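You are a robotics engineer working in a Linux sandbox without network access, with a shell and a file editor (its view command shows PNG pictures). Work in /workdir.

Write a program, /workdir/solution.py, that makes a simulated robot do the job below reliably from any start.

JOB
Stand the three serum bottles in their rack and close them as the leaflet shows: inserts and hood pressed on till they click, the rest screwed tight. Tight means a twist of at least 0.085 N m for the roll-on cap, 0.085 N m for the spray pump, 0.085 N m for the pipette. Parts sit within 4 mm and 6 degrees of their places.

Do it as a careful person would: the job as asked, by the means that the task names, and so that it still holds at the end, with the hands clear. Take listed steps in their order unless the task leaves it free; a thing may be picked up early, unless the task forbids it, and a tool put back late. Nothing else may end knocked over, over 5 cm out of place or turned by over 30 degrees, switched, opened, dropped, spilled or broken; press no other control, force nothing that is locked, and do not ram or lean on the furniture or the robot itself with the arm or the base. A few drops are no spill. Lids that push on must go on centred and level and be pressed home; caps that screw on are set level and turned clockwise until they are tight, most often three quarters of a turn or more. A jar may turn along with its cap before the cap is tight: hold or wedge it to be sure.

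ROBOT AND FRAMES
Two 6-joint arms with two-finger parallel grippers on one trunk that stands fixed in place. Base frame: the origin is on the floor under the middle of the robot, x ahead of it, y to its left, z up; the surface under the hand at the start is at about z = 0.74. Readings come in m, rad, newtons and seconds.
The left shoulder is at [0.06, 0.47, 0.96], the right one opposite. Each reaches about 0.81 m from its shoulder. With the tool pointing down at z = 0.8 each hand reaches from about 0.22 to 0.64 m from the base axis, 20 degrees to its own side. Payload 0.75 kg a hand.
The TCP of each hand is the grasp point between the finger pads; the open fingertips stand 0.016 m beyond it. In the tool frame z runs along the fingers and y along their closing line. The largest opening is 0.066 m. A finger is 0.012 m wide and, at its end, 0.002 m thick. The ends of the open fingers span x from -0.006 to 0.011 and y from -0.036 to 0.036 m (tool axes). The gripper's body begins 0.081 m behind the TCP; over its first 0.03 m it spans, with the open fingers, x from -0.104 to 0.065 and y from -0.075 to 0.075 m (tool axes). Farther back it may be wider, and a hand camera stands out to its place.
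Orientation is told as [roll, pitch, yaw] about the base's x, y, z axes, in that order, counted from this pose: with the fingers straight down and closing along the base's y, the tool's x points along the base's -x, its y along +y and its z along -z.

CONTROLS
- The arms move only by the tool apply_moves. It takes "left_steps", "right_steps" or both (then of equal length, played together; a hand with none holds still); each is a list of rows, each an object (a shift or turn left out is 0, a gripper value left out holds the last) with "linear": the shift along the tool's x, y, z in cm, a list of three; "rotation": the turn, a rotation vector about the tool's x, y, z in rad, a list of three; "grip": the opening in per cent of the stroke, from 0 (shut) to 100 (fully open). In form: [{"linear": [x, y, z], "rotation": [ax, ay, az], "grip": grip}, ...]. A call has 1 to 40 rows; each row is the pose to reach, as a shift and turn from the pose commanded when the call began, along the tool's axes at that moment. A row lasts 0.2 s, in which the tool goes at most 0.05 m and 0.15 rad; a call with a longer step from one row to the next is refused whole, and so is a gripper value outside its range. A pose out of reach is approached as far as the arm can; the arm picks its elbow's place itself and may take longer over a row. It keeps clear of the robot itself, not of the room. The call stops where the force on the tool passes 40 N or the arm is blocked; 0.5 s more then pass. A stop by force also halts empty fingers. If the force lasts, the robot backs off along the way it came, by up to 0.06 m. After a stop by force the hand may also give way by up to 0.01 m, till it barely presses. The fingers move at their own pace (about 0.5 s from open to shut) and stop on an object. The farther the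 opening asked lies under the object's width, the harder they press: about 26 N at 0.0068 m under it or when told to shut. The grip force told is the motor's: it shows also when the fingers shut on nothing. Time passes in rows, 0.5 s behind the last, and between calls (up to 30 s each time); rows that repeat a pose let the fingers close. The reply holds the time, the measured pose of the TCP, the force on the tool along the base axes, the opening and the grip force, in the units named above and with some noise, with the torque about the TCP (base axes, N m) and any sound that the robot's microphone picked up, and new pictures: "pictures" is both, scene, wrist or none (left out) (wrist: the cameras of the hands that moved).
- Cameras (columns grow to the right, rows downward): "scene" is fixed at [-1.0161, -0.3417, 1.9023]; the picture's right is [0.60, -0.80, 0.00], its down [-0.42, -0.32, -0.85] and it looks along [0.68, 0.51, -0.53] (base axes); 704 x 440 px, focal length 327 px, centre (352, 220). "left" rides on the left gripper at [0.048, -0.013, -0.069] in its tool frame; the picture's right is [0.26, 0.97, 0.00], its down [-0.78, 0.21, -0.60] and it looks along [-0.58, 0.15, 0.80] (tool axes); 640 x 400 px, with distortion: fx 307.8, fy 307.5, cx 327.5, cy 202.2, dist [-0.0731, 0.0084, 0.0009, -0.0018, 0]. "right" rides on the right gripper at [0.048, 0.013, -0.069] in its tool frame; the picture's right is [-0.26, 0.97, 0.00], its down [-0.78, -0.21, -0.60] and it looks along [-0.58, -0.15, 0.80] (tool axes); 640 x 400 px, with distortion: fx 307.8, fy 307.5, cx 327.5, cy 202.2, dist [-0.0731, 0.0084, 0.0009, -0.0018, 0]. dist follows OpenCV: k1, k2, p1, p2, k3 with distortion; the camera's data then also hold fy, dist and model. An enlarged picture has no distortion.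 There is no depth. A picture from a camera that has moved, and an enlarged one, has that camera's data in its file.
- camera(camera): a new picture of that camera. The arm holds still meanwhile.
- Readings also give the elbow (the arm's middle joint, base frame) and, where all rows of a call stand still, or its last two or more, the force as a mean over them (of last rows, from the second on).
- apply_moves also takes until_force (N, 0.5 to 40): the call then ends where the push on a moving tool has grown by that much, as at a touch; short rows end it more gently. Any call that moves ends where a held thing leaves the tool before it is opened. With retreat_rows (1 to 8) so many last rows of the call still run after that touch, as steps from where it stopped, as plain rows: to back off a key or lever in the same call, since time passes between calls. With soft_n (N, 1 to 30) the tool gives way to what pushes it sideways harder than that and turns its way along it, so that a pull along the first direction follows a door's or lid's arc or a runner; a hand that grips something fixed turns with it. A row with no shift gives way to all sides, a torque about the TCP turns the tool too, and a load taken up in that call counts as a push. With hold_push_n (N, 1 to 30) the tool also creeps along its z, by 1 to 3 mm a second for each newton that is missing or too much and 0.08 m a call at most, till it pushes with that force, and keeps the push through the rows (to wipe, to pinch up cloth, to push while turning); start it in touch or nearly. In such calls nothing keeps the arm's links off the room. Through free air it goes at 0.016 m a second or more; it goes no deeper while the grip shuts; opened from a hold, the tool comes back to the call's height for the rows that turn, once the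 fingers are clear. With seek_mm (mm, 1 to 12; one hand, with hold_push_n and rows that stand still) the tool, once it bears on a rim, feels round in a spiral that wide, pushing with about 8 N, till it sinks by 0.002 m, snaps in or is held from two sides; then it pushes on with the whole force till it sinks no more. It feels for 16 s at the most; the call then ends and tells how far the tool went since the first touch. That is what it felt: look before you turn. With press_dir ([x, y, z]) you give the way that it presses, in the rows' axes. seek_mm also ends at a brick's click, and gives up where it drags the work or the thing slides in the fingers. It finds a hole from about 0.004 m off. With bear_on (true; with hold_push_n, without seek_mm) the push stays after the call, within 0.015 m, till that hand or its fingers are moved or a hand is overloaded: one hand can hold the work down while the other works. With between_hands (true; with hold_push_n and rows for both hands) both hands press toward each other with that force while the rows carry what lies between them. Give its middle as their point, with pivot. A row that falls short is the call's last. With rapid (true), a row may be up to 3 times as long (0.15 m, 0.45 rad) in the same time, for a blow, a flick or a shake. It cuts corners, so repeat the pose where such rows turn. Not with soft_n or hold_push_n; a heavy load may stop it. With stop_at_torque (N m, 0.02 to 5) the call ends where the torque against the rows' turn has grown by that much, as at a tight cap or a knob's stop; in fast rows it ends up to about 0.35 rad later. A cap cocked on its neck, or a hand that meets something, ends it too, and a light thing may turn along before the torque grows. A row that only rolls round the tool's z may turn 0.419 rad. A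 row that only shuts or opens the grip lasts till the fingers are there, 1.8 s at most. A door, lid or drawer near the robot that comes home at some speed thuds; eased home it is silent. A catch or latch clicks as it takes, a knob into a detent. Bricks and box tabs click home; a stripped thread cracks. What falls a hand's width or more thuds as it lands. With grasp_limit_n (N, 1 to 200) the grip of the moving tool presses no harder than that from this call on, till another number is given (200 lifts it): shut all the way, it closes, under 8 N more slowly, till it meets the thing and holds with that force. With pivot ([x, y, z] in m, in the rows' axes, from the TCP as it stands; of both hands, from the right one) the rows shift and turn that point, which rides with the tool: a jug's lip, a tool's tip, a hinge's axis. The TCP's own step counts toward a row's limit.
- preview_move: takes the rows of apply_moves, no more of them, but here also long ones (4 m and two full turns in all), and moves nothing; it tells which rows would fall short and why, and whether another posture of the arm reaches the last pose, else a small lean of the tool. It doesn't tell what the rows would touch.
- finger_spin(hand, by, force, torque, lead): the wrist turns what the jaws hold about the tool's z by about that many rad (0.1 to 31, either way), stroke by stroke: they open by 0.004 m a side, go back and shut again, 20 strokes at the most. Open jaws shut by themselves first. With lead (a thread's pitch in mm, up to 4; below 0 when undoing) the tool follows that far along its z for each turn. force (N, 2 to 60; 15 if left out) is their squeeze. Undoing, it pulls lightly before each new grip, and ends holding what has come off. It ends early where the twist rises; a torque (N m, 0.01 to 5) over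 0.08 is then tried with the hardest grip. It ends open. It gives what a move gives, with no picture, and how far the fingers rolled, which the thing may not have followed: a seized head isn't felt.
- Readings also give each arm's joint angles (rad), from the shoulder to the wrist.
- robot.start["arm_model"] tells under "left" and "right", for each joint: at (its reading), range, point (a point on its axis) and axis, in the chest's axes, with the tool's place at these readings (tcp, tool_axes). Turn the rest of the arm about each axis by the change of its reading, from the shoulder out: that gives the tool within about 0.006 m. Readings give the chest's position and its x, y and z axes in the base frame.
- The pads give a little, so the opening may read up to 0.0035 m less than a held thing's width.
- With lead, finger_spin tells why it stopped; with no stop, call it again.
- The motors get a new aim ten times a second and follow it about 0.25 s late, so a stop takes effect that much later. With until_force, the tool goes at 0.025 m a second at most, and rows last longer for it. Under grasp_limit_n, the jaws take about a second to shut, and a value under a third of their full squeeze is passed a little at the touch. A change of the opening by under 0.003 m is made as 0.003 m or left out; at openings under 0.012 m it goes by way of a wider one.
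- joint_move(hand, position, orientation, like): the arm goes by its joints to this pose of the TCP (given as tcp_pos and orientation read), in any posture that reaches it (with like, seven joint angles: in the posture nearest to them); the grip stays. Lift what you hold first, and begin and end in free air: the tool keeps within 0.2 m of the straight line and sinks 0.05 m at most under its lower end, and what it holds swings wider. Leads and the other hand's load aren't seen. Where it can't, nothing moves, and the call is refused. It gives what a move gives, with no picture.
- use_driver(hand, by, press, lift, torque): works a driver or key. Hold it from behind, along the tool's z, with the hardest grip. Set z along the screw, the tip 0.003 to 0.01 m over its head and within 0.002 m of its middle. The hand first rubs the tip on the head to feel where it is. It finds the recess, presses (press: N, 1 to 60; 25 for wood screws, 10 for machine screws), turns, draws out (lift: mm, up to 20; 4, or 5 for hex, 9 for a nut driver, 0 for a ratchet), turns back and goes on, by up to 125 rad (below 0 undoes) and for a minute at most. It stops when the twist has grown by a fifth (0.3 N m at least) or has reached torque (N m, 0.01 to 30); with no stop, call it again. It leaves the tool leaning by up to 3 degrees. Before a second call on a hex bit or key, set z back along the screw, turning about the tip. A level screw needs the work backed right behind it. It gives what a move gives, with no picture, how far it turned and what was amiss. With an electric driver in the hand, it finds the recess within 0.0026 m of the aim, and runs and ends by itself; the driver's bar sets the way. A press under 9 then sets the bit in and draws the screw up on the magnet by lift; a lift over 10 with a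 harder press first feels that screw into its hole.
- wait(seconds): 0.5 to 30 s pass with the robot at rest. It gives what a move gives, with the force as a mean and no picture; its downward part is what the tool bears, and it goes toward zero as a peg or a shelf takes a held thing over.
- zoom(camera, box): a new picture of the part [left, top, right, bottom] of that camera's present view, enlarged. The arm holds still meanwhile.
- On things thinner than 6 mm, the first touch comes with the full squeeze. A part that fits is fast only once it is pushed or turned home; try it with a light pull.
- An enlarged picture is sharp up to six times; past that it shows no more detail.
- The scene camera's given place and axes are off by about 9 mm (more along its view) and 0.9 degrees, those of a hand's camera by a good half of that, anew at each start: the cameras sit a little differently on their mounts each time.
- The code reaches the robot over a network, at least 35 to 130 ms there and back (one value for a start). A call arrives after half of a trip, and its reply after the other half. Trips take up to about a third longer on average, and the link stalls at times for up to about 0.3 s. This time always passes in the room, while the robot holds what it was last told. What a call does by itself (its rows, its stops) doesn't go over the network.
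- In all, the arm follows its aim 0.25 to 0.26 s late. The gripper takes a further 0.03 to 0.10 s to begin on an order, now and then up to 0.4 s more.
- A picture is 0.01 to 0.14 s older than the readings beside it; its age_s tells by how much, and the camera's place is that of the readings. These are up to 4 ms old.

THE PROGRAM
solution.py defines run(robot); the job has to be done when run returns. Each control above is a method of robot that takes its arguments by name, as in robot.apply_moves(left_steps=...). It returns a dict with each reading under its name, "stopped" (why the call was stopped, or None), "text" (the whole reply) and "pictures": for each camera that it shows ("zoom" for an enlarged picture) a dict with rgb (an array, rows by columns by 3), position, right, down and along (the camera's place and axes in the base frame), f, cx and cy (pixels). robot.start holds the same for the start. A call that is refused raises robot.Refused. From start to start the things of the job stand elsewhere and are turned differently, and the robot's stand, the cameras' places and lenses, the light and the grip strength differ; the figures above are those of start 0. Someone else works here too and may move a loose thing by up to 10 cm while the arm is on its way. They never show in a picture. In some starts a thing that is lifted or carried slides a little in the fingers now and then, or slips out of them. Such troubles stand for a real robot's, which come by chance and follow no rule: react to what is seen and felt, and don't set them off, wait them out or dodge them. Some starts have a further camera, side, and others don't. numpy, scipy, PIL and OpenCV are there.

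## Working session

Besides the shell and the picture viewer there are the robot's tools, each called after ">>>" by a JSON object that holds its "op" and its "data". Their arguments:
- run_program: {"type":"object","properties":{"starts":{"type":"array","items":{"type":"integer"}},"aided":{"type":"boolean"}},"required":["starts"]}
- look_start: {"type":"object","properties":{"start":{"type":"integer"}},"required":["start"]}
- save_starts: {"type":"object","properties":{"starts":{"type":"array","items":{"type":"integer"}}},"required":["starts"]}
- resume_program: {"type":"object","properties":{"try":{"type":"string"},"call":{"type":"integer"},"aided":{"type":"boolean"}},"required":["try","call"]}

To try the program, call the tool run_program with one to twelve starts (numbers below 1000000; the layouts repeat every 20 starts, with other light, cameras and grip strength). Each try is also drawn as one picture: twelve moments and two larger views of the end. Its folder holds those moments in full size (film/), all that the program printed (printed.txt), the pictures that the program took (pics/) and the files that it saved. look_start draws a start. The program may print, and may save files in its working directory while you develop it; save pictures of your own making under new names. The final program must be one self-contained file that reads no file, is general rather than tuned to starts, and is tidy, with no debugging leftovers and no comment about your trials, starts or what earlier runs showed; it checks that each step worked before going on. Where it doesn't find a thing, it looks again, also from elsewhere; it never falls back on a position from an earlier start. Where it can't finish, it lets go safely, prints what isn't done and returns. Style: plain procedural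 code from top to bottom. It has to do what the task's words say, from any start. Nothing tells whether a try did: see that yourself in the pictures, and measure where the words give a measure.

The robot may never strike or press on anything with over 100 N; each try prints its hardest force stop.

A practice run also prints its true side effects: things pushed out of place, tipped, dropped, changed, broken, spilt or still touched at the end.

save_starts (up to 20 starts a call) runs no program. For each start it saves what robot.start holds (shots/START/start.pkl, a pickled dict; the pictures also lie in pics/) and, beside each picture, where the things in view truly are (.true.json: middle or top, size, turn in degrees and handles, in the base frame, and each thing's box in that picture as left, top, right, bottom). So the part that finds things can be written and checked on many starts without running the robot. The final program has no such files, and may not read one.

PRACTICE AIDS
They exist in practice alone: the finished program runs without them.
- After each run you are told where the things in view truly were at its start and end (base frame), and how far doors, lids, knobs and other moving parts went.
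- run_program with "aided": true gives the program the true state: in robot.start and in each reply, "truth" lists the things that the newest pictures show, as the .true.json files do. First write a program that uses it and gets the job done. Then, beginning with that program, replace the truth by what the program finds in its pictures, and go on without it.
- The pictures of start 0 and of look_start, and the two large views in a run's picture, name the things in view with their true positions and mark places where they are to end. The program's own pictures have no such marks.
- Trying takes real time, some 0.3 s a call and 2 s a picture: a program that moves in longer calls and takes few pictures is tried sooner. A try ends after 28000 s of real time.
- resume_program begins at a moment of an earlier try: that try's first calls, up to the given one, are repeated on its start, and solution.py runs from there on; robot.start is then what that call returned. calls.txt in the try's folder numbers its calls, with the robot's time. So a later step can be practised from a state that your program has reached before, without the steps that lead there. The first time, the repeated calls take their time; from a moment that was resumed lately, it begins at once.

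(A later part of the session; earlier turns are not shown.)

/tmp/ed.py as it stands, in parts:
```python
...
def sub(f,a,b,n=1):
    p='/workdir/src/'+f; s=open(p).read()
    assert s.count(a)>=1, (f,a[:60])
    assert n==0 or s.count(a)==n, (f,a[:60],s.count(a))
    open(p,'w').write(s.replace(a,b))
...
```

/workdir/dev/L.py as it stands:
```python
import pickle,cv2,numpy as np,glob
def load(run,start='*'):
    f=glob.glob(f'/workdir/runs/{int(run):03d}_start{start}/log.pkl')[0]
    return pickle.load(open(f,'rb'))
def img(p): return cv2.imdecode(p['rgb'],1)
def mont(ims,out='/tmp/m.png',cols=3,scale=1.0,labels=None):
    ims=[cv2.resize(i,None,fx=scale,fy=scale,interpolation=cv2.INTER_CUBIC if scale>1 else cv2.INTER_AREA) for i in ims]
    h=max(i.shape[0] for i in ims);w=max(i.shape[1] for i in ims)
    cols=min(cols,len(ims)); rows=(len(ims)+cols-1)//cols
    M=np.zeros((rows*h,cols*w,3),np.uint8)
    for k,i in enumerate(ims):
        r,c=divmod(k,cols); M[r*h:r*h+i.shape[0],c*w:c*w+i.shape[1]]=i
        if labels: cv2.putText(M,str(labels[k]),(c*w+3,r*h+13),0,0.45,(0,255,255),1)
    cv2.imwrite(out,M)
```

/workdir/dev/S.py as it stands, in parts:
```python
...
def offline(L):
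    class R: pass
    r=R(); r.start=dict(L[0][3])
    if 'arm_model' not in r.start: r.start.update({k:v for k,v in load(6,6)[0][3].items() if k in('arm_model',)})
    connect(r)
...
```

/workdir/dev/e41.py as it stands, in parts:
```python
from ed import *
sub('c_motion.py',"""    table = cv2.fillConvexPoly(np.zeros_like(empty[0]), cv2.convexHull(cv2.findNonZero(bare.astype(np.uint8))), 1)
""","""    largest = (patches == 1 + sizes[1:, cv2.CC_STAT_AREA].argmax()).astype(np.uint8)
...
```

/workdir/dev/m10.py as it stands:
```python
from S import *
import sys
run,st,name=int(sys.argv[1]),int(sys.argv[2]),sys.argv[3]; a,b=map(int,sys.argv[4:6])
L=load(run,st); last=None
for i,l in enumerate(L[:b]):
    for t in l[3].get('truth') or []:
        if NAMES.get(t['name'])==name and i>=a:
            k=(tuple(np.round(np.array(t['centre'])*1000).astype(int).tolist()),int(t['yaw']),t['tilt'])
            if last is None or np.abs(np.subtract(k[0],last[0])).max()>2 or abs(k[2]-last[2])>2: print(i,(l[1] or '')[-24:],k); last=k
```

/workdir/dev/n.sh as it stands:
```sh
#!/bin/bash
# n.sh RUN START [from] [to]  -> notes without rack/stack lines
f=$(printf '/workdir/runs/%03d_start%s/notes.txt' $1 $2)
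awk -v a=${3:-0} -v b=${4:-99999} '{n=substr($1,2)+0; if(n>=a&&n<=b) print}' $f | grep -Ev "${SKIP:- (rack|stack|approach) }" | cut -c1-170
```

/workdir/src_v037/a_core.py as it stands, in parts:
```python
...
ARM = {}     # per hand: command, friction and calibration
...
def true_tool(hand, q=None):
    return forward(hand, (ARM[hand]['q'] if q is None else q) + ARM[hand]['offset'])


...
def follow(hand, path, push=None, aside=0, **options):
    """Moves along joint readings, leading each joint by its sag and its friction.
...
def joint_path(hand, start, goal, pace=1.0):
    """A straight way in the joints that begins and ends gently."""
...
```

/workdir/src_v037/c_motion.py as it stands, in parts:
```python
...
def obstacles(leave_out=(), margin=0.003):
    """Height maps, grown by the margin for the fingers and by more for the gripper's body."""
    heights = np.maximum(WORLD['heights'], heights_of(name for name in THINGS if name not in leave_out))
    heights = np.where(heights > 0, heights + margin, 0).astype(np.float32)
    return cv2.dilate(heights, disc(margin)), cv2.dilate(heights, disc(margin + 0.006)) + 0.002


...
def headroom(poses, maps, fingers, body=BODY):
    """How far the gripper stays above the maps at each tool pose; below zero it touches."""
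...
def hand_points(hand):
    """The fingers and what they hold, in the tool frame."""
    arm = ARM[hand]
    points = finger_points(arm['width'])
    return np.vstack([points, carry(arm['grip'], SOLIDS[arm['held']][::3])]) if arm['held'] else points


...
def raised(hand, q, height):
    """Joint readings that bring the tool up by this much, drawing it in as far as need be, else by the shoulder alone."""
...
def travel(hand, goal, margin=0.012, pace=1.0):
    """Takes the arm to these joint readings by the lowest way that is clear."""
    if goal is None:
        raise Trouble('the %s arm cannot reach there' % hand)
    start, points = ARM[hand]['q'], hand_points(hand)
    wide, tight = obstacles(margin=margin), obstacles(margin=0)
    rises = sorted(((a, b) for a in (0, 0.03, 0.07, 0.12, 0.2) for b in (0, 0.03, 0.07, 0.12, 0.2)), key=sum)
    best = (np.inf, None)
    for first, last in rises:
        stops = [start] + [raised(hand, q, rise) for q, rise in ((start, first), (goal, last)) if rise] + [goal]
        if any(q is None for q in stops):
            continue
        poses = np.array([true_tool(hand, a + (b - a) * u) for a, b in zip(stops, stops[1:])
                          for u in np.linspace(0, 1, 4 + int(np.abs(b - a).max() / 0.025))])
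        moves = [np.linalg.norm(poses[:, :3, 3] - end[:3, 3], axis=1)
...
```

>>> {"op": "run_program", "data": {"starts": [98,99,100,101,102,103,104,105,106,107], "aided": true}}

```text
start 98: the program ran to its end; ended at 3546 s after 1248 calls; force stops 0; side effects: none; picture: runs/038_start98/film.png
truly, at the start (base frame, m): bottle rack middle [0.468, 0.055, 0.757], turned 178.0 degrees; lemon serum bottle middle [0.308, -0.312, 0.776], turned -6.0 degrees; rose serum bottle middle [0.382, -0.136, 0.776], turned 46.0 degrees; turmeric serum bottle middle [0.36, -0.031, 0.776], turned 40.0 degrees; roller ball middle [0.25, 0.017, 0.749], turned -49.0 degrees; roll-on cap middle [0.466, -0.166, 0.753], turned 160.0 degrees; spray pump middle [0.303, -0.202, 0.753], turned 137.0 degrees; pump hood middle [0.452, -0.103, 0.753], turned -47.0 degrees; neck wiper middle [0.395, -0.263, 0.746], turned -124.0 degrees; pipette middle [0.516, -0.244, 0.753], turned 29.0 degrees; pipette block middle [0.41, -0.34, 0.766], turned -90.0 degrees; honey pot middle [0.3, 0.165, 0.766], turned -90.0 degrees; flour pot middle [0.39, 0.165, 0.763], turned -90.0 degrees; juice beaker middle [0.3, 0.245, 0.765], turned -90.0 degrees; strainer middle [0.4, 0.245, 0.75], turned -90.0 degrees; cork stopper middle [0.475, 0.165, 0.75], turned -90.0 degrees
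truly, at the end (base frame, m): bottle rack middle [0.47, 0.055, 0.757], turned 178.0 degrees; lemon serum bottle middle [0.425, 0.056, 0.793], turned -2.0 degrees; rose serum bottle middle [0.471, 0.055, 0.788], turned 88.0 degrees; turmeric serum bottle middle [0.326, -0.026, 0.776], turned 44.0 degrees; roller ball middle [0.25, 0.017, 0.749], turned -49.0 degrees; roll-on cap middle [0.466, -0.166, 0.753], turned 160.0 degrees; spray pump middle [0.303, -0.202, 0.753], turned 137.0 degrees; pump hood middle [0.452, -0.103, 0.753], turned -47.0 degrees; neck wiper middle [0.395, -0.263, 0.746], turned -124.0 degrees; pipette middle [0.516, -0.244, 0.753], turned 29.0 degrees; pipette block middle [0.41, -0.34, 0.766], turned -90.0 degrees; stirring spoon middle [0.28, 0.54, 0.761], turned -90.0 degrees; cut lemon middle [0.275, 0.35, 0.757], turned -90.0 degrees; mask board middle [0.425, 0.45, 0.76], turned -90.0 degrees; spoon rest middle [0.28, 0.545, 0.747], turned -90.0 degrees; juice beaker middle [0.3, 0.245, 0.765], turned -90.0 degrees
The rose has slipped (test).
The lemon has slipped (test).
The lemon was not found.
The lemon was not found.
The lemon was not found.
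FAILED lemon
The turmeric has slipped (test).
The turmeric has slid too far in the fingers.
The turmeric has slid too far in the fingers.
The turmeric has slid too far in the fingers.
FAILED turmeric

start 99: the program ran to its end; ended at 1971 s after 781 calls; force stops 0; side effects: none; picture: runs/038_start99/film.png
truly, at the start (base frame, m): bottle rack middle [0.47, -0.22, 0.757], turned -90.0 degrees; lemon serum bottle middle [0.434, -0.064, 0.776], turned 53.0 degrees; rose serum bottle middle [0.513, -0.006, 0.776], turned 110.0 degrees; turmeric serum bottle middle [0.379, -0.157, 0.776], turned -64.0 degrees; roller ball middle [0.429, 0.024, 0.749], turned 134.0 degrees; roll-on cap middle [0.545, -0.323, 0.753], turned 114.0 degrees; spray pump middle [0.321, -0.248, 0.753], turned -67.0 degrees; pump hood middle [0.577, -0.204, 0.753], turned -36.0 degrees; neck wiper middle [0.325, -0.062, 0.746], turned -54.0 degrees; pipette middle [0.366, -0.504, 0.753], turned -57.0 degrees; pipette block middle [0.46, -0.39, 0.766], turned -90.0 degrees; honey pot middle [0.35, 0.115, 0.766], turned -90.0 degrees; flour pot middle [0.44, 0.115, 0.763], turned -90.0 degrees; juice beaker middle [0.35, 0.195, 0.765], turned -90.0 degrees; strainer middle [0.45, 0.195, 0.75], turned -90.0 degrees; cork stopper middle [0.525, 0.115, 0.75], turned -90.0 degrees
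truly, at the end (base frame, m): bottle rack middle [0.47, -0.22, 0.757], turned -90.0 degrees; lemon serum bottle middle [0.471, -0.16, 0.788], turned -90.0 degrees; rose serum bottle middle [0.47, -0.219, 0.788], turned 0.0 degrees; turmeric serum bottle middle [0.47, -0.28, 0.788], turned 0.0 degrees; roller ball middle [0.429, 0.024, 0.749], turned 134.0 degrees; roll-on cap middle [0.616, -0.296, 0.753], turned -6.0 degrees; spray pump middle [0.321, -0.248, 0.753], turned -67.0 degrees; pipette middle [0.366, -0.504, 0.753], turned -57.0 degrees; stirring spoon middle [0.331, 0.49, 0.761], turned -90.0 degrees; spoon rest middle [0.33, 0.495, 0.747], turned -90.0 degrees; pipette block middle [0.46, -0.39, 0.766], turned -90.0 degrees; cut lemon middle [0.325, 0.3, 0.757], turned -90.0 degrees; mask board middle [0.475, 0.4, 0.76], turned -90.0 degrees; paste bowl middle [0.445, 0.64, 0.764], turned -90.0 degrees; round brush middle [0.575, 0.613, 0.81], turned -90.0 degrees; strainer middle [0.45, 0.195, 0.75], turned -90.0 degrees
The rose has slipped (test).
The lemon has slipped (test).
The turmeric has slipped (test).

start 100: the program ran to its end; ended at 1631 s after 737 calls; force stops 0; side effects: none; picture: runs/038_start100/film.png
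truly, at the start (base frame, m): bottle rack middle [0.594, -0.198, 0.757], turned 148.0 degrees; lemon serum bottle middle [0.571, 0.103, 0.776], turned -77.0 degrees; rose serum bottle middle [0.456, -0.215, 0.776], turned 6.0 degrees; turmeric serum bottle middle [0.576, -0.033, 0.776], turned 145.0 degrees; roller ball middle [0.435, -0.26, 0.749], turned 10.0 degrees; roll-on cap middle [0.515, -0.024, 0.753], turned 141.0 degrees; spray pump middle [0.399, -0.103, 0.753], turned 169.0 degrees; pump hood middle [0.403, -0.329, 0.753], turned -41.0 degrees; neck wiper middle [0.399, 0.027, 0.746], turned -159.0 degrees; pipette middle [0.653, -0.415, 0.753], turned 30.0 degrees; honey pot middle [0.45, 0.165, 0.766], turned -90.0 degrees; pipette block middle [0.56, -0.34, 0.766], turned -90.0 degrees; juice beaker middle [0.45, 0.245, 0.765], turned -90.0 degrees; flour pot middle [0.54, 0.165, 0.763], turned -90.0 degrees; strainer middle [0.55, 0.245, 0.75], turned -90.0 degrees; cork stopper middle [0.625, 0.165, 0.75], turned -90.0 degrees
truly, at the end (base frame, m): bottle rack middle [0.594, -0.198, 0.757], turned 148.0 degrees; lemon serum bottle middle [0.646, -0.23, 0.788], turned 148.0 degrees; rose serum bottle middle [0.594, -0.198, 0.788], turned -31.0 degrees; turmeric serum bottle middle [0.543, -0.167, 0.788], turned -122.0 degrees; roller ball middle [0.435, -0.26, 0.749], turned 10.0 degrees; roll-on cap middle [0.515, -0.024, 0.753], turned 141.0 degrees; spray pump middle [0.399, -0.103, 0.753], turned 169.0 degrees; pump hood middle [0.403, -0.329, 0.753], turned -41.0 degrees; neck wiper middle [0.399, 0.027, 0.746], turned -159.0 degrees; pipette middle [0.653, -0.415, 0.753], turned 30.0 degrees; stirring spoon middle [0.431, 0.54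, 0.761], turned -90.0 degrees; cut lemon middle [0.425, 0.35, 0.757], turned -90.0 degrees; spoon rest middle [0.43, 0.545, 0.747], turned -90.0 degrees; juice beaker middle [0.45, 0.245, 0.765], turned -90.0 degrees; pipette block middle [0.56, -0.34, 0.766], turned -90.0 degrees; mask board middle [0.575, 0.45, 0.76], turned -90.0 degrees
The rose has slipped (test).
The lemon has slipped (test).
The turmeric has slipped (test).

start 101: the program ran to its end; ended at 1709 s after 747 calls; force stops 0; side effects: none; picture: runs/038_start101/film.png
truly, at the start (base frame, m): bottle rack middle [0.52, -0.011, 0.757], turned 73.0 degrees; lemon serum bottle middle [0.588, -0.155, 0.776], turned -24.0 degrees; rose serum bottle middle [0.407, -0.106, 0.776], turned 147.0 degrees; turmeric serum bottle middle [0.587, -0.282, 0.776], turned 100.0 degrees; roller ball middle [0.342, -0.102, 0.749], turned 142.0 degrees; spray pump middle [0.389, -0.242, 0.753], turned 140.0 degrees; pump hood middle [0.425, -0.038, 0.753], turned 159.0 degrees; pipette middle [0.372, -0.43, 0.753], turned 55.0 degrees; honey pot middle [0.35, 0.165, 0.766], turned -90.0 degrees; flour pot middle [0.44, 0.165, 0.763], turned -90.0 degrees; juice beaker middle [0.35, 0.245, 0.765], turned -90.0 degrees; pipette block middle [0.46, -0.34, 0.766], turned -90.0 degrees; cork stopper middle [0.525, 0.165, 0.75], turned -90.0 degrees; strainer middle [0.45, 0.245, 0.75], turned -90.0 degrees; reamer cone middle [0.55, 0.245, 0.764], turned -90.0 degrees; cut lemon middle [0.325, 0.35, 0.757], turned -90.0 degrees
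truly, at the end (base frame, m): bottle rack middle [0.519, -0.011, 0.757], turned 73.0 degrees; lemon serum bottle middle [0.501, -0.069, 0.788], turned -106.0 degrees; rose serum bottle middle [0.519, -0.011, 0.788], turned -107.0 degrees; turmeric serum bottle middle [0.536, 0.046, 0.788], turned 163.0 degrees; spray pump middle [0.389, -0.242, 0.753], turned 140.0 degrees; pump hood middle [0.425, -0.038, 0.753], turned 159.0 degrees; pipette middle [0.372, -0.43, 0.753], turned 55.0 degrees; cut lemon middle [0.325, 0.35, 0.757], turned -90.0 degrees; spoon rest middle [0.33, 0.545, 0.747], turned -90.0 degrees; pipette block middle [0.46, -0.34, 0.766], turned -90.0 degrees; mask board middle [0.475, 0.45, 0.76], turned -90.0 degrees; juice beaker middle [0.35, 0.245, 0.765], turned -90.0 degrees; strainer middle [0.45, 0.245, 0.75], turned -90.0 degrees; paste bowl middle [0.445, 0.69, 0.764], turned -90.0 degrees; reamer cone middle [0.55, 0.245, 0.764], turned -90.0 degrees; flour pot middle [0.44, 0.165, 0.763], turned -90.0 degrees
The rose has slipped (test).
The lemon has slipped (test).
The lemon has slipped out of the fingers.
The turmeric has slipped out of the fingers.

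start 102: the program ran to its end; ended at 1635 s after 711 calls; force stops 0; side effects: none; picture: runs/038_start102/film.png
truly, at the start (base frame, m): bottle rack middle [0.451, -0.126, 0.757], turned 95.0 degrees; lemon serum bottle middle [0.534, -0.083, 0.776], turned 173.0 degrees; rose serum bottle middle [0.487, 0.017, 0.776], turned 109.0 degrees; turmeric serum bottle middle [0.312, -0.165, 0.776], turned 172.0 degrees; roller ball middle [0.579, -0.028, 0.749], turned 48.0 degrees; roll-on cap middle [0.583, -0.189, 0.753], turned 36.0 degrees; spray pump middle [0.31, -0.058, 0.753], turned 128.0 degrees; pump hood middle [0.406, -0.412, 0.753], turned -9.0 degrees; neck wiper middle [0.347, -0.268, 0.746], turned -7.0 degrees; pipette middle [0.396, 0.016, 0.753], turned 176.0 degrees; pipette block middle [0.46, -0.34, 0.766], turned -90.0 degrees; honey pot middle [0.35, 0.165, 0.766], turned -90.0 degrees; juice beaker middle [0.35, 0.245, 0.765], turned -90.0 degrees; flour pot middle [0.44, 0.165, 0.763], turned -90.0 degrees; strainer middle [0.45, 0.245, 0.75], turned -90.0 degrees; cork stopper middle [0.525, 0.165, 0.75], turned -90.0 degrees
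truly, at the end (base frame, m): bottle rack middle [0.451, -0.126, 0.757], turned 95.0 degrees; lemon serum bottle middle [0.456, -0.186, 0.788], turned -175.0 degrees; rose serum bottle middle [0.451, -0.126, 0.788], turned -85.0 degrees; turmeric serum bottle middle [0.447, -0.067, 0.788], turned 95.0 degrees; roller ball middle [0.579, -0.028, 0.749], turned 48.0 degrees; roll-on cap middle [0.639, -0.224, 0.752], turned 153.0 degrees; spray pump middle [0.31, -0.058, 0.753], turned 128.0 degrees; pump hood middle [0.406, -0.412, 0.753], turned -9.0 degrees; neck wiper middle [0.347, -0.268, 0.746], turned -7.0 degrees; pipette middle [0.396, 0.016, 0.753], turned 176.0 degrees; cut lemon middle [0.325, 0.35, 0.757], turned -90.0 degrees; pipette block middle [0.46, -0.34, 0.766], turned -90.0 degrees; mask board middle [0.475, 0.45, 0.76], turned -90.0 degrees; juice beaker middle [0.35, 0.245, 0.765], turned -90.0 degrees; strainer middle [0.45, 0.245, 0.75], turned -90.0 degrees; honey pot middle [0.35, 0.165, 0.766], turned -90.0 degrees
The rose has slipped (test).
The lemon has slipped (test).
The turmeric has slipped (test).

start 103: the program ran to its end; ended at 2143 s after 794 calls; force stops 0; side effects: none; picture: runs/038_start103/film.png
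truly, at the start (base frame, m): bottle rack middle [0.478, -0.208, 0.757], turned 93.0 degrees; lemon serum bottle middle [0.358, -0.113, 0.776], turned -57.0 degrees; rose serum bottle middle [0.343, -0.046, 0.776], turned 147.0 degrees; turmeric serum bottle middle [0.489, 0.075, 0.776], turned -34.0 degrees; roll-on cap middle [0.574, -0.216, 0.753], turned 67.0 degrees; spray pump middle [0.378, -0.24, 0.753], turned -82.0 degrees; pump hood middle [0.416, -0.043, 0.753], turned 93.0 degrees; neck wiper middle [0.398, 0.108, 0.746], turned 178.0 degrees; pipette middle [0.494, -0.012, 0.753], turned -115.0 degrees; honey pot middle [0.35, 0.165, 0.766], turned -90.0 degrees; flour pot middle [0.44, 0.165, 0.763], turned -90.0 degrees; pipette block middle [0.46, -0.34, 0.766], turned -90.0 degrees; juice beaker middle [0.35, 0.245, 0.765], turned -90.0 degrees; cork stopper middle [0.525, 0.165, 0.75], turned -90.0 degrees; strainer middle [0.45, 0.245, 0.75], turned -90.0 degrees; reamer cone middle [0.55, 0.245, 0.764], turned -90.0 degrees
truly, at the end (base frame, m): bottle rack middle [0.478, -0.208, 0.757], turned 93.0 degrees; lemon serum bottle middle [0.481, -0.267, 0.788], turned -177.0 degrees; rose serum bottle middle [0.59, -0.229, 0.756], turned -79.0 degrees; turmeric serum bottle middle [0.474, -0.149, 0.788], turned -86.0 degrees; roller ball middle [0.572, -0.126, 0.749], turned -150.0 degrees; roll-on cap middle [0.659, -0.349, 0.753], turned 32.0 degrees; spray pump middle [0.378, -0.24, 0.753], turned -82.0 degrees; pump hood middle [0.416, -0.043, 0.753], turned 93.0 degrees; neck wiper middle [0.398, 0.108, 0.746], turned 178.0 degrees; pipette middle [0.494, -0.012, 0.753], turned -115.0 degrees; stirring spoon middle [0.331, 0.54,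 0.761], turned -90.0 degrees; cut lemon middle [0.325, 0.35, 0.757], turned -90.0 degrees; pipette block middle [0.459, -0.34, 0.766], turned -90.0 degrees; spoon rest middle [0.33, 0.545, 0.747], turned -90.0 degrees; mask board middle [0.475, 0.45, 0.76], turned -90.0 degrees; juice beaker middle [0.35, 0.245, 0.765], turned -90.0 degrees
The rose has slipped (test).
The rose does not sit in its place.
The rose has slipped out of the fingers.
The rose has slipped out of the fingers.
FAILED rose
The lemon has slipped (test).
The turmeric has slipped (test).

start 104: the program ran to its end; ended at 94 s after 82 calls; force stops 0; side effects: none; picture: runs/038_start104/film.png
truly, at the start (base frame, m): bottle rack middle [0.438, -0.201, 0.757], turned 103.0 degrees; lemon serum bottle middle [0.401, 0.107, 0.776], turned -173.0 degrees; rose serum bottle middle [0.582, -0.175, 0.776], turned -65.0 degrees; turmeric serum bottle middle [0.321, -0.072, 0.776], turned -49.0 degrees; roll-on cap middle [0.487, -0.062, 0.753], turned 114.0 degrees; spray pump middle [0.571, -0.268, 0.753], turned -55.0 degrees; pump hood middle [0.577, 0.002, 0.753], turned -47.0 degrees; neck wiper middle [0.312, -0.182, 0.746], turned 7.0 degrees; pipette middle [0.522, -0.445, 0.753], turned 87.0 degrees; honey pot middle [0.35, 0.165, 0.766], turned -90.0 degrees; flour pot middle [0.44, 0.165, 0.763], turned -90.0 degrees; pipette block middle [0.46, -0.34, 0.766], turned -90.0 degrees; cork stopper middle [0.525, 0.165, 0.75], turned -90.0 degrees; juice beaker middle [0.35, 0.245, 0.765], turned -90.0 degrees; strainer middle [0.45, 0.245, 0.75], turned -90.0 degrees; reamer cone middle [0.55, 0.245, 0.764], turned -90.0 degrees
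truly, at the end (base frame, m): bottle rack middle [0.438, -0.201, 0.757], turned 103.0 degrees; lemon serum bottle middle [0.401, 0.107, 0.776], turned -173.0 degrees; rose serum bottle middle [0.582, -0.175, 0.776], turned -65.0 degrees; turmeric serum bottle middle [0.321, -0.072, 0.776], turned -49.0 degrees; roll-on cap middle [0.487, -0.062, 0.753], turned 114.0 degrees; spray pump middle [0.571, -0.268, 0.753], turned -55.0 degrees; pump hood middle [0.577, 0.002, 0.753], turned -47.0 degrees; neck wiper middle [0.312, -0.182, 0.746], turned 7.0 degrees; pipette middle [0.522, -0.445, 0.753], turned 87.0 degrees; honey pot middle [0.35, 0.165, 0.766], turned -90.0 degrees; flour pot middle [0.44, 0.165, 0.763], turned -90.0 degrees; cork stopper middle [0.525, 0.165, 0.75], turned -90.0 degrees; pipette block middle [0.46, -0.34, 0.766], turned -90.0 degrees; juice beaker middle [0.35, 0.245, 0.765], turned -90.0 degrees; strainer middle [0.45, 0.245, 0.75], turned -90.0 degrees; reamer cone middle [0.55, 0.245, 0.764], turned -90.0 degrees
There is no clear way for the left arm.
There is no clear way for the left arm.
There is no clear way for the left arm.
'rack'.
'rack'.
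'rack'.
'rack'.
FAILED rose
'rack'.
'rack'.
'rack'.
'rack'.
FAILED lemon
'rack'.
'rack'.
'rack'.
'rack'.
FAILED turmeric
There is no clear way for the left arm.
There is no clear way for the left arm.
There is no clear way for the left arm.

start 105: the program ran to its end; ended at 2861 s after 945 calls; force stops 0; side effects: sr rose on the floor; picture: runs/038_start105/film.png
truly, at the start (base frame, m): bottle rack middle [0.483, -0.101, 0.757], turned -104.0 degrees; lemon serum bottle middle [0.308, -0.215, 0.776], turned -90.0 degrees; rose serum bottle middle [0.583, 0.021, 0.776], turned -120.0 degrees; turmeric serum bottle middle [0.473, -0.263, 0.776], turned 2.0 degrees; roller ball middle [0.368, -0.004, 0.749], turned 139.0 degrees; roll-on cap middle [0.394, -0.422, 0.753], turned 158.0 degrees; spray pump middle [0.341, -0.118, 0.753], turned -133.0 degrees; pump hood middle [0.327, 0.059, 0.753], turned -77.0 degrees; neck wiper middle [0.383, -0.211, 0.746], turned -8.0 degrees; pipette middle [0.37, -0.273, 0.753], turned -13.0 degrees; honey pot middle [0.35, 0.165, 0.766], turned -90.0 degrees; flour pot middle [0.44, 0.165, 0.763], turned -90.0 degrees; pipette block middle [0.46, -0.34, 0.766], turned -90.0 degrees; juice beaker middle [0.35, 0.245, 0.765], turned -90.0 degrees; cork stopper middle [0.525, 0.165, 0.75], turned -90.0 degrees; strainer middle [0.45, 0.245, 0.75], turned -90.0 degrees
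truly, at the end (base frame, m): bottle rack middle [0.483, -0.102, 0.757], turned -104.0 degrees; lemon serum bottle middle [0.497, -0.044, 0.788], turned 76.0 degrees; turmeric serum bottle middle [0.468, -0.16, 0.788], turned 76.0 degrees; roller ball middle [0.368, -0.004, 0.749], turned 139.0 degrees; roll-on cap middle [0.394, -0.422, 0.753], turned 158.0 degrees; spray pump middle [0.363, -0.137, 0.752], turned -42.0 degrees; pump hood middle [0.327, 0.059, 0.753], turned -77.0 degrees; neck wiper middle [0.383, -0.211, 0.746], turned -8.0 degrees; stirring spoon middle [0.331, 0.54, 0.761], turned -90.0 degrees; cut lemon middle [0.325, 0.35, 0.757], turned -90.0 degrees; spoon rest middle [0.33, 0.545, 0.747], turned -90.0 degrees; pipette block middle [0.46, -0.344, 0.766], turned -85.0 degrees; mask board middle [0.475, 0.45, 0.76], turned -90.0 degrees; juice beaker middle [0.35, 0.245, 0.765], turned -90.0 degrees; strainer middle [0.45, 0.245, 0.75], turned -90.0 degrees; honey pot middle [0.35, 0.165, 0.766], turned -90.0 degrees
The rose has slipped (test).
The rose was not found.
The rose was not found.
The rose was not found.
FAILED rose
The lemon has slipped (test).
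The turmeric has slipped (test).

start 106: the program ran to its end; ended at 2259 s after 1099 calls; force stops 0; side effects: none; picture: runs/038_start106/film.png
truly, at the start (base frame, m): bottle rack middle [0.467, -0.068, 0.757], turned 93.0 degrees; lemon serum bottle middle [0.555, 0.049, 0.776], turned -28.0 degrees; rose serum bottle middle [0.335, -0.076, 0.776], turned -62.0 degrees; turmeric serum bottle middle [0.385, 0.072, 0.776], turned 176.0 degrees; roller ball middle [0.391, -0.104, 0.749], turned 109.0 degrees; roll-on cap middle [0.463, -0.238, 0.753], turned -102.0 degrees; spray pump middle [0.326, -0.197, 0.753], turned -19.0 degrees; pump hood middle [0.345, -0.298, 0.753], turned -67.0 degrees; neck wiper middle [0.413, -0.231, 0.746], turned -72.0 degrees; pipette middle [0.434, -0.474, 0.753], turned -74.0 degrees; honey pot middle [0.35, 0.165, 0.766], turned -90.0 degrees; flour pot middle [0.44, 0.165, 0.763], turned -90.0 degrees; pipette block middle [0.46, -0.34, 0.766], turned -90.0 degrees; juice beaker middle [0.35, 0.245, 0.765], turned -90.0 degrees; cork stopper middle [0.525, 0.165, 0.75], turned -90.0 degrees; strainer middle [0.45, 0.245, 0.75], turned -90.0 degrees
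truly, at the end (base frame, m): bottle rack middle [0.467, -0.068, 0.757], turned 93.0 degrees; lemon serum bottle middle [0.47, -0.128, 0.788], turned -87.0 degrees; rose serum bottle middle [0.467, -0.068, 0.788], turned 94.0 degrees; turmeric serum bottle middle [0.463, -0.008, 0.788], turned 93.0 degrees; roller ball middle [0.391, -0.104, 0.749], turned 109.0 degrees; roll-on cap middle [0.575, -0.273, 0.753], turned 171.0 degrees; spray pump middle [0.346, -0.247, 0.757], turned -153.0 degrees; pump hood middle [0.345, -0.298, 0.753], turned -67.0 degrees; pipette middle [0.434, -0.474, 0.753], turned -74.0 degrees; stirring spoon middle [0.331, 0.54, 0.761], turned -90.0 degrees; pipette block middle [0.46, -0.34, 0.766], turned -90.0 degrees; spoon rest middle [0.33, 0.545, 0.747], turned -90.0 degrees; mask board middle [0.475, 0.45, 0.76], turned -90.0 degrees; juice beaker middle [0.35, 0.245, 0.765], turned -90.0 degrees; strainer middle [0.45, 0.245, 0.75], turned -90.0 degrees; honey pot middle [0.35, 0.165, 0.766], turned -90.0 degrees
The rose has slipped (test).
The lemon has slipped (test).
The turmeric has slipped (test).
The turmeric does not go into its place.
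The turmeric does not go into its place.

start 107: the program ran to its end; ended at 1504 s after 693 calls; force stops 0; side effects: none; picture: runs/038_start107/film.png
truly, at the start (base frame, m): bottle rack middle [0.57, -0.235, 0.757], turned -87.0 degrees; lemon serum bottle middle [0.44, -0.201, 0.776], turned -62.0 degrees; rose serum bottle middle [0.531, 0.057, 0.776], turned 154.0 degrees; turmeric serum bottle middle [0.592, -0.005, 0.776], turned -41.0 degrees; roller ball middle [0.496, -0.264, 0.749], turned 144.0 degrees; roll-on cap middle [0.417, -0.456, 0.753], turned 102.0 degrees; spray pump middle [0.428, -0.103, 0.753], turned -65.0 degrees; pump hood middle [0.671, -0.23, 0.753], turned 151.0 degrees; neck wiper middle [0.501, -0.136, 0.746], turned 101.0 degrees; pipette middle [0.675, -0.305, 0.753], turned 28.0 degrees; honey pot middle [0.45, 0.115, 0.766], turned -90.0 degrees; juice beaker middle [0.45, 0.195, 0.765], turned -90.0 degrees; flour pot middle [0.54, 0.115, 0.763], turned -90.0 degrees; strainer middle [0.55, 0.195, 0.75], turned -90.0 degrees; cut lemon middle [0.425, 0.301, 0.757], turned -90.0 degrees; cork stopper middle [0.625, 0.115, 0.75], turned -90.0 degrees
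truly, at the end (base frame, m): bottle rack middle [0.57, -0.235, 0.757], turned -87.0 degrees; lemon serum bottle middle [0.567, -0.175, 0.788], turned 3.0 degrees; rose serum bottle middle [0.569, -0.236, 0.788], turned 3.0 degrees; turmeric serum bottle middle [0.572, -0.295, 0.788], turned -177.0 degrees; roller ball middle [0.496, -0.264, 0.749], turned 144.0 degrees; roll-on cap middle [0.417, -0.456, 0.753], turned 102.0 degrees; spray pump middle [0.429, -0.102, 0.752], turned 25.0 degrees; pump hood middle [0.683, -0.478, 0.753], turned 118.0 degrees; neck wiper middle [0.417, -0.128, 0.747], turned -90.0 degrees; pipette middle [0.675, -0.305, 0.753], turned 28.0 degrees; stirring spoon middle [0.43, 0.49, 0.761], turned -90.0 degrees; spoon rest middle [0.43, 0.495, 0.747], turned -90.0 degrees; cut lemon middle [0.425, 0.301, 0.757], turned -90.0 degrees; pipette block middle [0.56, -0.39, 0.766], turned -90.0 degrees; mask board middle [0.575, 0.4, 0.76], turned -90.0 degrees; juice beaker middle [0.45, 0.195, 0.765], turned -90.0 degrees
The rose has slipped (test).
The lemon has slipped (test).
The turmeric has slipped (test).
```

```bash
cd /workdir; cd dev; cat > q2.py <<'EOF'
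from S import *
L=load(38,104); offline(L)
for i,l in enumerate(L):
    if i>25: print(i,l[0],(l[1] or '')[-40:],np.round(l[3].get('left_tcp_pos',0),3),np.round(l[3].get('left_joint angles',0),2),l[3].get('stopped')) if (i>72 or i%8==0) else None
EOF
python3 q2.py; ./n.sh 38 104 | head -5; for s in 98 99 100 101 102 103 105 106 107; do echo "== $s"; SKIP=" (rack|stack|approach|held|left|seat|direct|STEP|inspect) " ./n.sh 38 $s | grep -v "find [a-z]* 0" | cut -c1-110 | grep -E "DROPPED|find|propped|shove|TROUBLE" | grep -v "(test)" | head -14; done
```

```text
32 apply_moves free_hands/set_fingers [ 0.35 -0.02  0.94] [1.03 0.99 0.   0.38 0.   1.83 1.03] None
40 apply_moves free_hands/set_fingers [ 0.35 -0.02  0.94] [1.03 0.99 0.   0.38 0.   1.83 1.03] None
48 apply_moves free_hands/set_fingers [ 0.35 -0.02  0.93] [1.03 0.99 0.   0.38 0.   1.83 1.03] None
56 apply_moves free_hands/set_fingers [ 0.35 -0.01  0.92] [1.03 1.   0.   0.41 0.   1.81 1.02] None
64 apply_moves withdraw/free_hands/set_fingers [ 0.35 -0.01  0.92] [ 1.03  1.    0.    0.42 -0.    1.8   1.02] None
72 apply_moves withdraw/free_hands/set_fingers [ 0.35 -0.01  0.91] [ 1.03  1.    0.    0.44 -0.    1.78  1.02] None
73 apply_moves withdraw/free_hands/relax/follow [ 0.35 -0.02  0.91] [ 1.03  1.    0.    0.46 -0.    1.77  1.02] None
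74 apply_moves withdraw/free_hands/set_fingers [ 0.35 -0.01  0.91] [ 1.03  1.    0.    0.46 -0.    1.77  1.02] None
75 apply_moves free_hands/relax/follow [ 0.35 -0.01  0.91] [ 1.03  1.    0.    0.46 -0.    1.77  1.02] None
76 apply_moves free_hands/set_fingers [ 0.35 -0.01  0.91] [ 1.03  1.    0.    0.46 -0.    1.77  1.02] None
77 apply_moves free_hands/relax/follow [ 0.35 -0.01  0.91] [ 1.03  1.    0.    0.46 -0.    1.77  1.03] None
78 apply_moves free_hands/set_fingers [ 0.35 -0.01  0.91] [ 1.03  1.    0.    0.46 -0.    1.77  1.03] None
79 apply_moves withdraw/free_hands/relax/follow [ 0.35 -0.01  0.91] [ 1.03  1.    0.    0.46 -0.    1.77  1.03] None
80 apply_moves withdraw/free_hands/set_fingers [ 0.35 -0.01  0.91] [ 1.03  1.    0.    0.46 -0.    1.77  1.03] None
81 apply_moves withdraw/free_hands/relax/follow [ 0.35 -0.01  0.91] [ 1.03  1.    0.    0.46 -0.    1.77  1.03] None
82 apply_moves withdraw/free_hands/set_fingers [ 0.35 -0.01  0.91] [ 1.03  1.    0.    0.46 -0.    1.77  1.03] None
#2 TROUBLE there is no clear way for the left arm 
#8 TROUBLE there is no clear way for the left arm 
#14 TROUBLE there is no clear way for the left arm 
#14 STEP rose
#14 TROUBLE 'rack' BUG Traceback (most recent call last):
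== 98
#198 DROPPED rose ros@[342,103,756] y-85 t90
#220 find rose 1 0.89 [344.8,69.8,756.8] ros@[342,103,756] y-85 t90
#407 DROPPED lemon lem@[396,28,810] y57 t0
#429 find lemon 1 0.86 [410.0,17.5,768.7] lem@[396,28,810] y57 t0
#440 propped lemon 0.23 0.44 [361.7,50.9,781.2]
#465 find lemon 1 0 None lem@[419,64,804] y6 t31
#465 find lemon 2 0 None lem@[419,64,804] y6 t31
#531 find lemon 1 0 None lem@[419,64,804] y6 t31
#531 find lemon 2 0 None lem@[419,64,804] y6 t31
#531 TROUBLE the lemon was not found 
#554 find lemon 1 0 None lem@[419,64,804] y6 t31
#578 find lemon 1 0 None lem@[419,64,804] y6 t31
#578 find lemon 2 0.83 [603.1,-182.9,852.0] lem@[419,64,804] y6 t31
#589 propped lemon 0.20 0.25 [619.0,-184.0,844.3]
== 99
#166 DROPPED rose ros@[551,-49,756] y144 t90
#188 find rose 1 0.95 [538.2,-35.1,757.6] ros@[551,-49,756] y144 t90
#298 DROPPED lemon lem@[569,-84,756] y94 t90
#321 find lemon 1 1.04 [537.4,-84.1,757.2] lem@[569,-84,756] y94 t90
#469 DROPPED turmeric tur@[528,-318,756] y96 t90
#491 find turmeric 1 0.92 [529.7,-280.4,758.1] tur@[528,-318,756] y96 t90
#530 find cap 1 1.00 [317.9,331.9,749.5] cap@[616,-296,753] y-6 t90
#540 propped cap 0.16 0.24 [338.4,326.5,751.7]
#569 find cap 1 0.87 [338.0,334.1,755.6] cap@[616,-296,753] y-6 t90
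#579 propped cap 0.20 0.21 [315.0,318.5,752.0]
#579 find cap 2 1.07 [547.6,185.5,770.2] cap@[616,-296,753] y-6 t90
#589 propped cap 0.20 0.21 [556.7,170.7,768.1]
#652 find cap 1 0.97 [618.3,-311.3,753.3] cap@[616,-296,753] y-6 t90
== 100
#162 DROPPED rose ros@[520,-242,756] y124 t90
#190 find rose 1 1.01 [526.9,-261.0,754.7] ros@[520,-242,756] y124 t90
#373 DROPPED lemon lem@[649,-124,756] y17 t90
#395 find lemon 1 1.07 [613.3,-138.3,755.6] lem@[649,-124,756] y17 t90
#570 DROPPED turmeric tur@[579,-484,756] y-56 t90
#592 find turmeric 1 1.13 [543.6,-507.1,756.4] tur@[579,-484,756] y-56 t90
== 101
#164 DROPPED rose ros@[458,-15,776] y176 t0
#187 find rose 1 0.98 [457.0,-15.8,738.4] ros@[458,-15,776] y176 t0
#301 DROPPED lemon lem@[470,-220,756] y-103 t90
#323 find lemon 1 1.10 [501.6,-230.2,754.6] lem@[470,-220,756] y-103 t90
#388 TROUBLE the lemon has slipped out of the fingers 
#409 find lemon 1 1.13 [492.7,-466.0,760.6] lem@[531,-452,761] y-70 t91
#419 shove lemon right [572.4,-418.2,761.3] [-23.0,-19.3,0.0] 0.00 lem@[531,-452,761] y-70 t91
#589 TROUBLE the turmeric has slipped out of the fingers 
#607 find turmeric 1 0.92 [261.7,-89.9,754.6] tur@[279,-79,756] y124 t90
== 102
#162 DROPPED rose ros@[531,-131,756] y122 t90
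#185 find rose 1 1.06 [502.2,-102.7,754.7] ros@[531,-131,756] y122 t90
#362 DROPPED lemon lem@[545,-268,756] y-136 t90
#385 find lemon 1 1.09 [515.3,-241.9,754.8] lem@[545,-268,756] y-136 t90
#498 DROPPED turmeric tur@[543,-163,756] y105 t90
#515 find turmeric 1 0.97 [532.7,-143.2,755.1] tur@[543,-163,756] y105 t90
#535 propped cap 0.10 0.09 [562.2,-180.2,747.0]
#555 find cap 1 1.11 [641.9,-208.2,750.5] cap@[639,-224,752] y153 t90
== 103
#160 DROPPED rose ros@[471,-189,810] y-173 t0
#187 TROUBLE the rose does not sit in its place 
#199 propped rose 0.37 0.41 [475.1,-196.0,807.2]
#219 find rose 1 0 None ros@[507,-153,790] y129 t90
#252 find rose 1 0 None ros@[507,-153,790] y129 t90
#252 find rose 2 1.02 [483.8,-174.2,789.9] ros@[507,-153,790] y129 t90
#279 TROUBLE the rose has slipped out of the fingers 
#297 find rose 1 0 None ros@[538,-155,771] y100 t135
#332 find rose 1 0 None ros@[538,-155,771] y100 t135
#332 find rose 2 1.15 [519.0,-161.7,796.2] ros@[538,-155,771] y100 t135
#360 propped cap 0.04 0.06 [592.2,-181.6,752.0]
#390 find cap 1 1.25 [605.9,-282.7,750.5] cap@[591,-296,753] y-38 t90
#413 TROUBLE the rose has slipped out of the fingers 
#441 DROPPED lemon lem@[510,-288,810] y-78 t0
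== 105
#198 DROPPED rose ros@[651,-338,16] y129 t90
#220 find rose 1 0 None ros@[651,-338,16] y129 t90
#236 find rose 1 0 None ros@[651,-338,16] y129 t90
#236 find rose 2 0.87 [714.7,-230.0,752.3] ros@[651,-338,16] y129 t90
#247 propped rose 0.28 0.27 [723.2,-233.7,766.1]
#323 find rose 1 0 None ros@[651,-338,16] y129 t90
#323 find rose 2 0 None ros@[651,-338,16] y129 t90
#323 TROUBLE the rose was not found 
#343 find rose 1 0 None ros@[651,-338,16] y129 t90
#358 find rose 1 0 None ros@[651,-338,16] y129 t90
#358 find rose 2 0 None ros@[651,-338,16] y129 t90
#437 find rose 1 0 None ros@[651,-338,16] y129 t90
#437 find rose 2 0 None ros@[651,-338,16] y129 t90
#437 TROUBLE the rose was not found 
== 106
#163 DROPPED rose ros@[433,-251,756] y-16 t90
#185 find rose 1 1.06 [441.4,-219.7,755.6] ros@[433,-251,756] y-16 t90
#205 propped wiper 0.18 0.29 [418.9,-247.3,758.5]
#223 find wiper 1 0.95 [334.7,-147.0,743.2] wip@[344,-143,746] y137 t180
#232 propped wiper 0.53 0.60 [336.6,-143.6,741.4]
#243 propped cap 0.18 0.72 [448.8,-222.5,751.7]
#261 find cap 1 1.16 [575.8,-259.0,751.5] cap@[575,-273,753] y171 t90
#407 DROPPED lemon lem@[452,-146,790] y37 t90
#430 find lemon 1 0.71 [545.7,222.8,765.8] lem@[452,-146,790] y37 t90
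#465 find lemon 1 0 None lem@[452,-146,790] y37 t90
#465 find lemon 2 1.08 [485.7,-144.0,789.7] lem@[452,-146,790] y37 t90
#590 DROPPED turmeric tur@[334,2,756] y170 t90
#612 find turmeric 1 1.06 [367.6,-2.2,755.5] tur@[334,2,756] y170 t90
#831 TROUBLE the turmeric does not go into its place 
== 107
#222 DROPPED rose ros@[447,-297,756] y-166 t90
#245 find rose 1 1.07 [485.6,-287.5,756.8] ros@[447,-297,756] y-166 t90
#377 DROPPED lemon lem@[450,-358,756] y-83 t90
#395 find lemon 1 1.04 [489.2,-349.5,756.7] lem@[450,-358,756] y-83 t90
#532 DROPPED turmeric tur@[554,-17,756] y-146 t90
#564 find turmeric 1 0.95 [585.6,-30.5,755.9] tur@[554,-17,756] y-146 t90
```

```bash
cd /workdir/dev; cat > e1_.py <<'EOF'
from ed import *
sub('c_motion.py',"""    start, points = ARM[hand]['q'], hand_points(hand)
    wide, tight = obstacles(margin=margin), obstacles(margin=0)
""","""    points, wide, tight = hand_points(hand), obstacles(margin=margin), obstacles(margin=0)
    depth = -headroom([true_tool(hand)], wide, points)[0]
    above = raised(hand, ARM[hand]['q'], depth)
    if headroom([true_tool(hand)], tight, points)[0] < -0.02 and above is not None:
        follow(hand, joint_path(hand, ARM[hand]['q'], above))
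    start = ARM[hand]['q']
""")
EOF
python3 e1_.py; rm e1_.py; python3 - <<'EOF'
import glob,pickle,numpy as np
Z=[]
for d in sorted(glob.glob('/workdir/runs/03[3-8]_start*/log.pkl'))[::1]:
    import os
    if os.path.getsize(d)>4e8: continue
    r=pickle.load(open(d,'rb'))[0][3]; Z.append((*r['left_tcp_pos'],r['left_joint angles'][3],*r['right_tcp_pos']))
Z=np.array(Z); print(len(Z)); print(Z.min(0),Z.max(0)); print(np.sort(Z[:,2])[:8],np.sort(Z[:,6])[:8])
EOF
python3 m10.py 38 98 lemon 400 470; python3 m10.py 38 103 rose 155 420;  SKIP=" (rack|stack|approach) " ./n.sh 38 103 252 415 | cut -c1-120
```

```text
64
[ 0.2775 -0.0161  0.9505  0.332   0.3148 -0.4672  0.9849] [ 0.4089  0.6207  1.0812  1.84    0.472  -0.2254  1.0929]
[0.9505 0.9505 0.9505 0.9534 0.9535 0.9582 0.9588 0.9588] [0.9849 0.9874 0.9887 0.9887 0.9897 0.9951 0.9951 0.9957]
400 p/fetch/pick/set_fingers ((328, -102, 776), 78, 0)
401 /fetch/pick/slide/follow ((327, -101, 797), 78, 1)
404 do_step/travel/follow ((396, 22, 872), 59, 19)
405 do_step/set_fingers ((396, 28, 810), 57, 0)
434 te/inspect/travel/follow ((419, 64, 804), 6, 31)
155 do_step/fetch/pick/look ((343, -47, 800), 147, 1)
157 do_step/travel/follow ((477, -195, 853), -175, 10)
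158 do_step/set_fingers ((471, -189, 810), -173, 0)
172 check_seat/travel/follow ((476, -173, 813), 149, 20)
173 check_seat/travel/follow ((507, -153, 790), 129, 90)
279 /relay/pick/slide/follow ((538, -155, 771), 100, 135)
410 /relay/pick/slide/follow ((536, -157, 797), 99, 136)
413 y/lay_down/travel/follow ((590, -229, 756), -79, 90)
#252 find rose 1 0 None ros@[507,-153,790] y129 t90
#252 find rose 2 1.02 [483.8,-174.2,789.9] ros@[507,-153,790] y129 t90
#261 inspect rose 0.83 1.00 [484.1,-175.0,790.1]
#270 inspect roller 0.98 1.00 [567.0,-131.4,748.2]
#270 relay rose inf None None
#270 direct rose inf None False
#270 relay rose 2.54 right [327.8,-478.6,755.2]
#279 TROUBLE the rose has slipped out of the fingers 
#282 STEP rose
#297 find rose 1 0 None ros@[538,-155,771] y100 t135
#332 find rose 1 0 None ros@[538,-155,771] y100 t135
#332 find rose 2 1.15 [519.0,-161.7,796.2] ros@[538,-155,771] y100 t135
#341 inspect rose 0.93 1.00 [518.7,-161.6,796.5]
#351 inspect roller 0.97 1.00 [567.0,-131.6,748.0]
#360 propped cap 0.04 0.06 [592.2,-181.6,752.0]
#360 inspect cap 0.04 0 [596.0,-181.7,752.2]
#390 find cap 1 1.25 [605.9,-282.7,750.5] cap@[591,-296,753] y-38 t90
#399 inspect cap 0.98 1.00 [585.1,-309.6,752.4]
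#399 direct rose inf None False
#399 relay rose 3.9 right [527.0,-475.5,755.2]
#412 held rose 31.1 0.95 [-0.3,0.2,-0.1,-15.9]
#413 TROUBLE the rose has slipped out of the fingers 
```

```bash
cd /workdir/dev; SKIP=" (stack|approach|held|rack) " ./n.sh 38 106 690 1100 | cut -c1-75 | awk '{print $1,$2,$5,$6,$7,$8,$9}' | head -48; SKIP=" (stack|approach|left) " ./n.sh 38 106 690 740 | cut -c1-100 | head -12
```

```text
#710 left [-0.3,0.0] 21.9 tur@[463,-6,809] y-86 t5
#721 left [-0.2,-0.3] 20.9 tur@[464,-4,809] y-86 t7
#732 left [-1.1,0.0] 20.6 tur@[463,-4,809] y-85 t7
#737 left [-0.6,-1.0] 20.7 tur@[463,-4,809] y-86 t7
#745 left [-0.6,1.0] 20.8 tur@[462,-1,809] y-86 t7
#752 left [1.1,-0.0] 20.5 tur@[464,-3,809] y-85 t7
#757 left [0.5,-1.0] 20.3 tur@[464,-4,809] y-86 t7
#766 left [0.5,1.0] 20.4 tur@[464,-3,809] y-86 t7
#771 left [-0.3,0.0] 20.3 tur@[464,-4,809] y-86 t7
#780 left [-0.2,-0.3] 20.4 tur@[463,-4,809] y-86 t7
#789 left [-2.1,0.0] 20.6 tur@[462,-4,809] y-86 t7
#798 left [-1.1,-1.8] 20.1 tur@[463,-5,809] y-86 t7
#804 left [-1.1,1.8] 20.1 tur@[463,-2,809] y-86 t7
#814 left [2.1,-0.0] 20.6 tur@[464,-3,809] y-85 t7
#822 left [1.0,-1.8] 19.8 tur@[464,-6,809] y-86 t7
#830 left [1.0,1.8] 20.8 tur@[464,-1,809] y-85 t7
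#831 TROUBLE does not go into its
#843 STEP     
#853 inspect 0.91 [329.5,-391.4,739.7]   
#853 direct right 17.0   
#882 left [-0.3,0.0] 22.9 tur@[464,-5,809] y-86 t5
#897 left [-0.2,-0.3] 22.7 tur@[464,-6,809] y-86 t5
#911 left [-1.1,0.0] 20.7 tur@[463,-3,809] y-86 t7
#917 left [-0.6,-1.0] 20.7 tur@[462,-4,809] y-86 t7
#932 left [-0.6,1.0] 20.8 tur@[462,-1,809] y-86 t7
#943 left [1.1,-0.0] 20.4 tur@[464,-3,809] y-86 t7
#949 left [0.5,-1.0] 20.2 tur@[464,-4,809] y-86 t7
#955 left [0.5,1.0] 20.6 tur@[463,-2,809] y-86 t7
#963 left [-0.3,0.0] 20.6 tur@[463,-3,809] y-86 t7
#968 left [-0.2,-0.3] 20.5 tur@[463,-3,809] y-86 t8
#984 left [-2.1,0.0] 20.5 tur@[461,-3,809] y-86 t7
#990 left [-1.1,-1.8] 20.1 tur@[461,-5,809] y-85 t7
#1002 left [-1.1,1.8] 20.3 tur@[464,-1,809] y-86 t7
#1013 left [2.1,-0.0] 20.2 tur@[464,-2,809] y-86 t7
#1020 left [1.0,-1.8] 20.0 tur@[464,-5,809] y-86 t7
#1027 left [1.0,1.8] 20.3 tur@[464,-1,809] y-86 t7
#1028 TROUBLE does not go into its
#1042 STEP     
#1051 inspect 0.96 [541.3,-494.9,738.4]   
#1051 direct right -17.0   
#1073 left [-0.3,0.0] 18.6 tur@[463,-8,806] y93 t1
#1087 left [-0.2,-0.3] 1.20 tur@[463,-8,789] y93 t0
#1092 seat 0.93 [0.2,0.6,0.2] 2.57 tur@[463,-8,788] y93
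#1095 seat 0.96 [-0.1,0.0,0.7] 2.18 tur@[463,-8,788] y93
#700 held turmeric 31.0 0.92 [0.5,-0.4,-0.8,-20.4]
#703 held turmeric 31.0 0.84 [0.0,0.2,-0.1,-0.7]
#703 rack 0.89 [-0.7,-0.2,-1.2,0.2] 0.89 0.83
#706 held turmeric 31.0 0.84 [-0.1,0.2,-1.4,-61.4]
#706 rack 0.75 [-0.0,-0.4,0.1,-0.6] 0.75 0.46
#713 held turmeric 31.0 0.89 [-2.0,-0.6,0.9,-34.8]
#713 rack 0.75 [-0.7,-0.3,-0.8,1.1] 0.75 0.93
#724 held turmeric 31.0 0.86 [-0.0,0.1,0.1,0.9]
#724 rack 0.79 [-0.6,-0.4,-0.6,4.1] 0.78 1.02
#735 held turmeric 31.0 0.86 [0.0,0.0,-0.1,0.0]
#735 rack 0.77 [-0.7,-0.3,-0.5,3.6] 0.77 1.00
#740 held turmeric 31.0 0.84 [-0.0,0.1,0.0,0.0]
```

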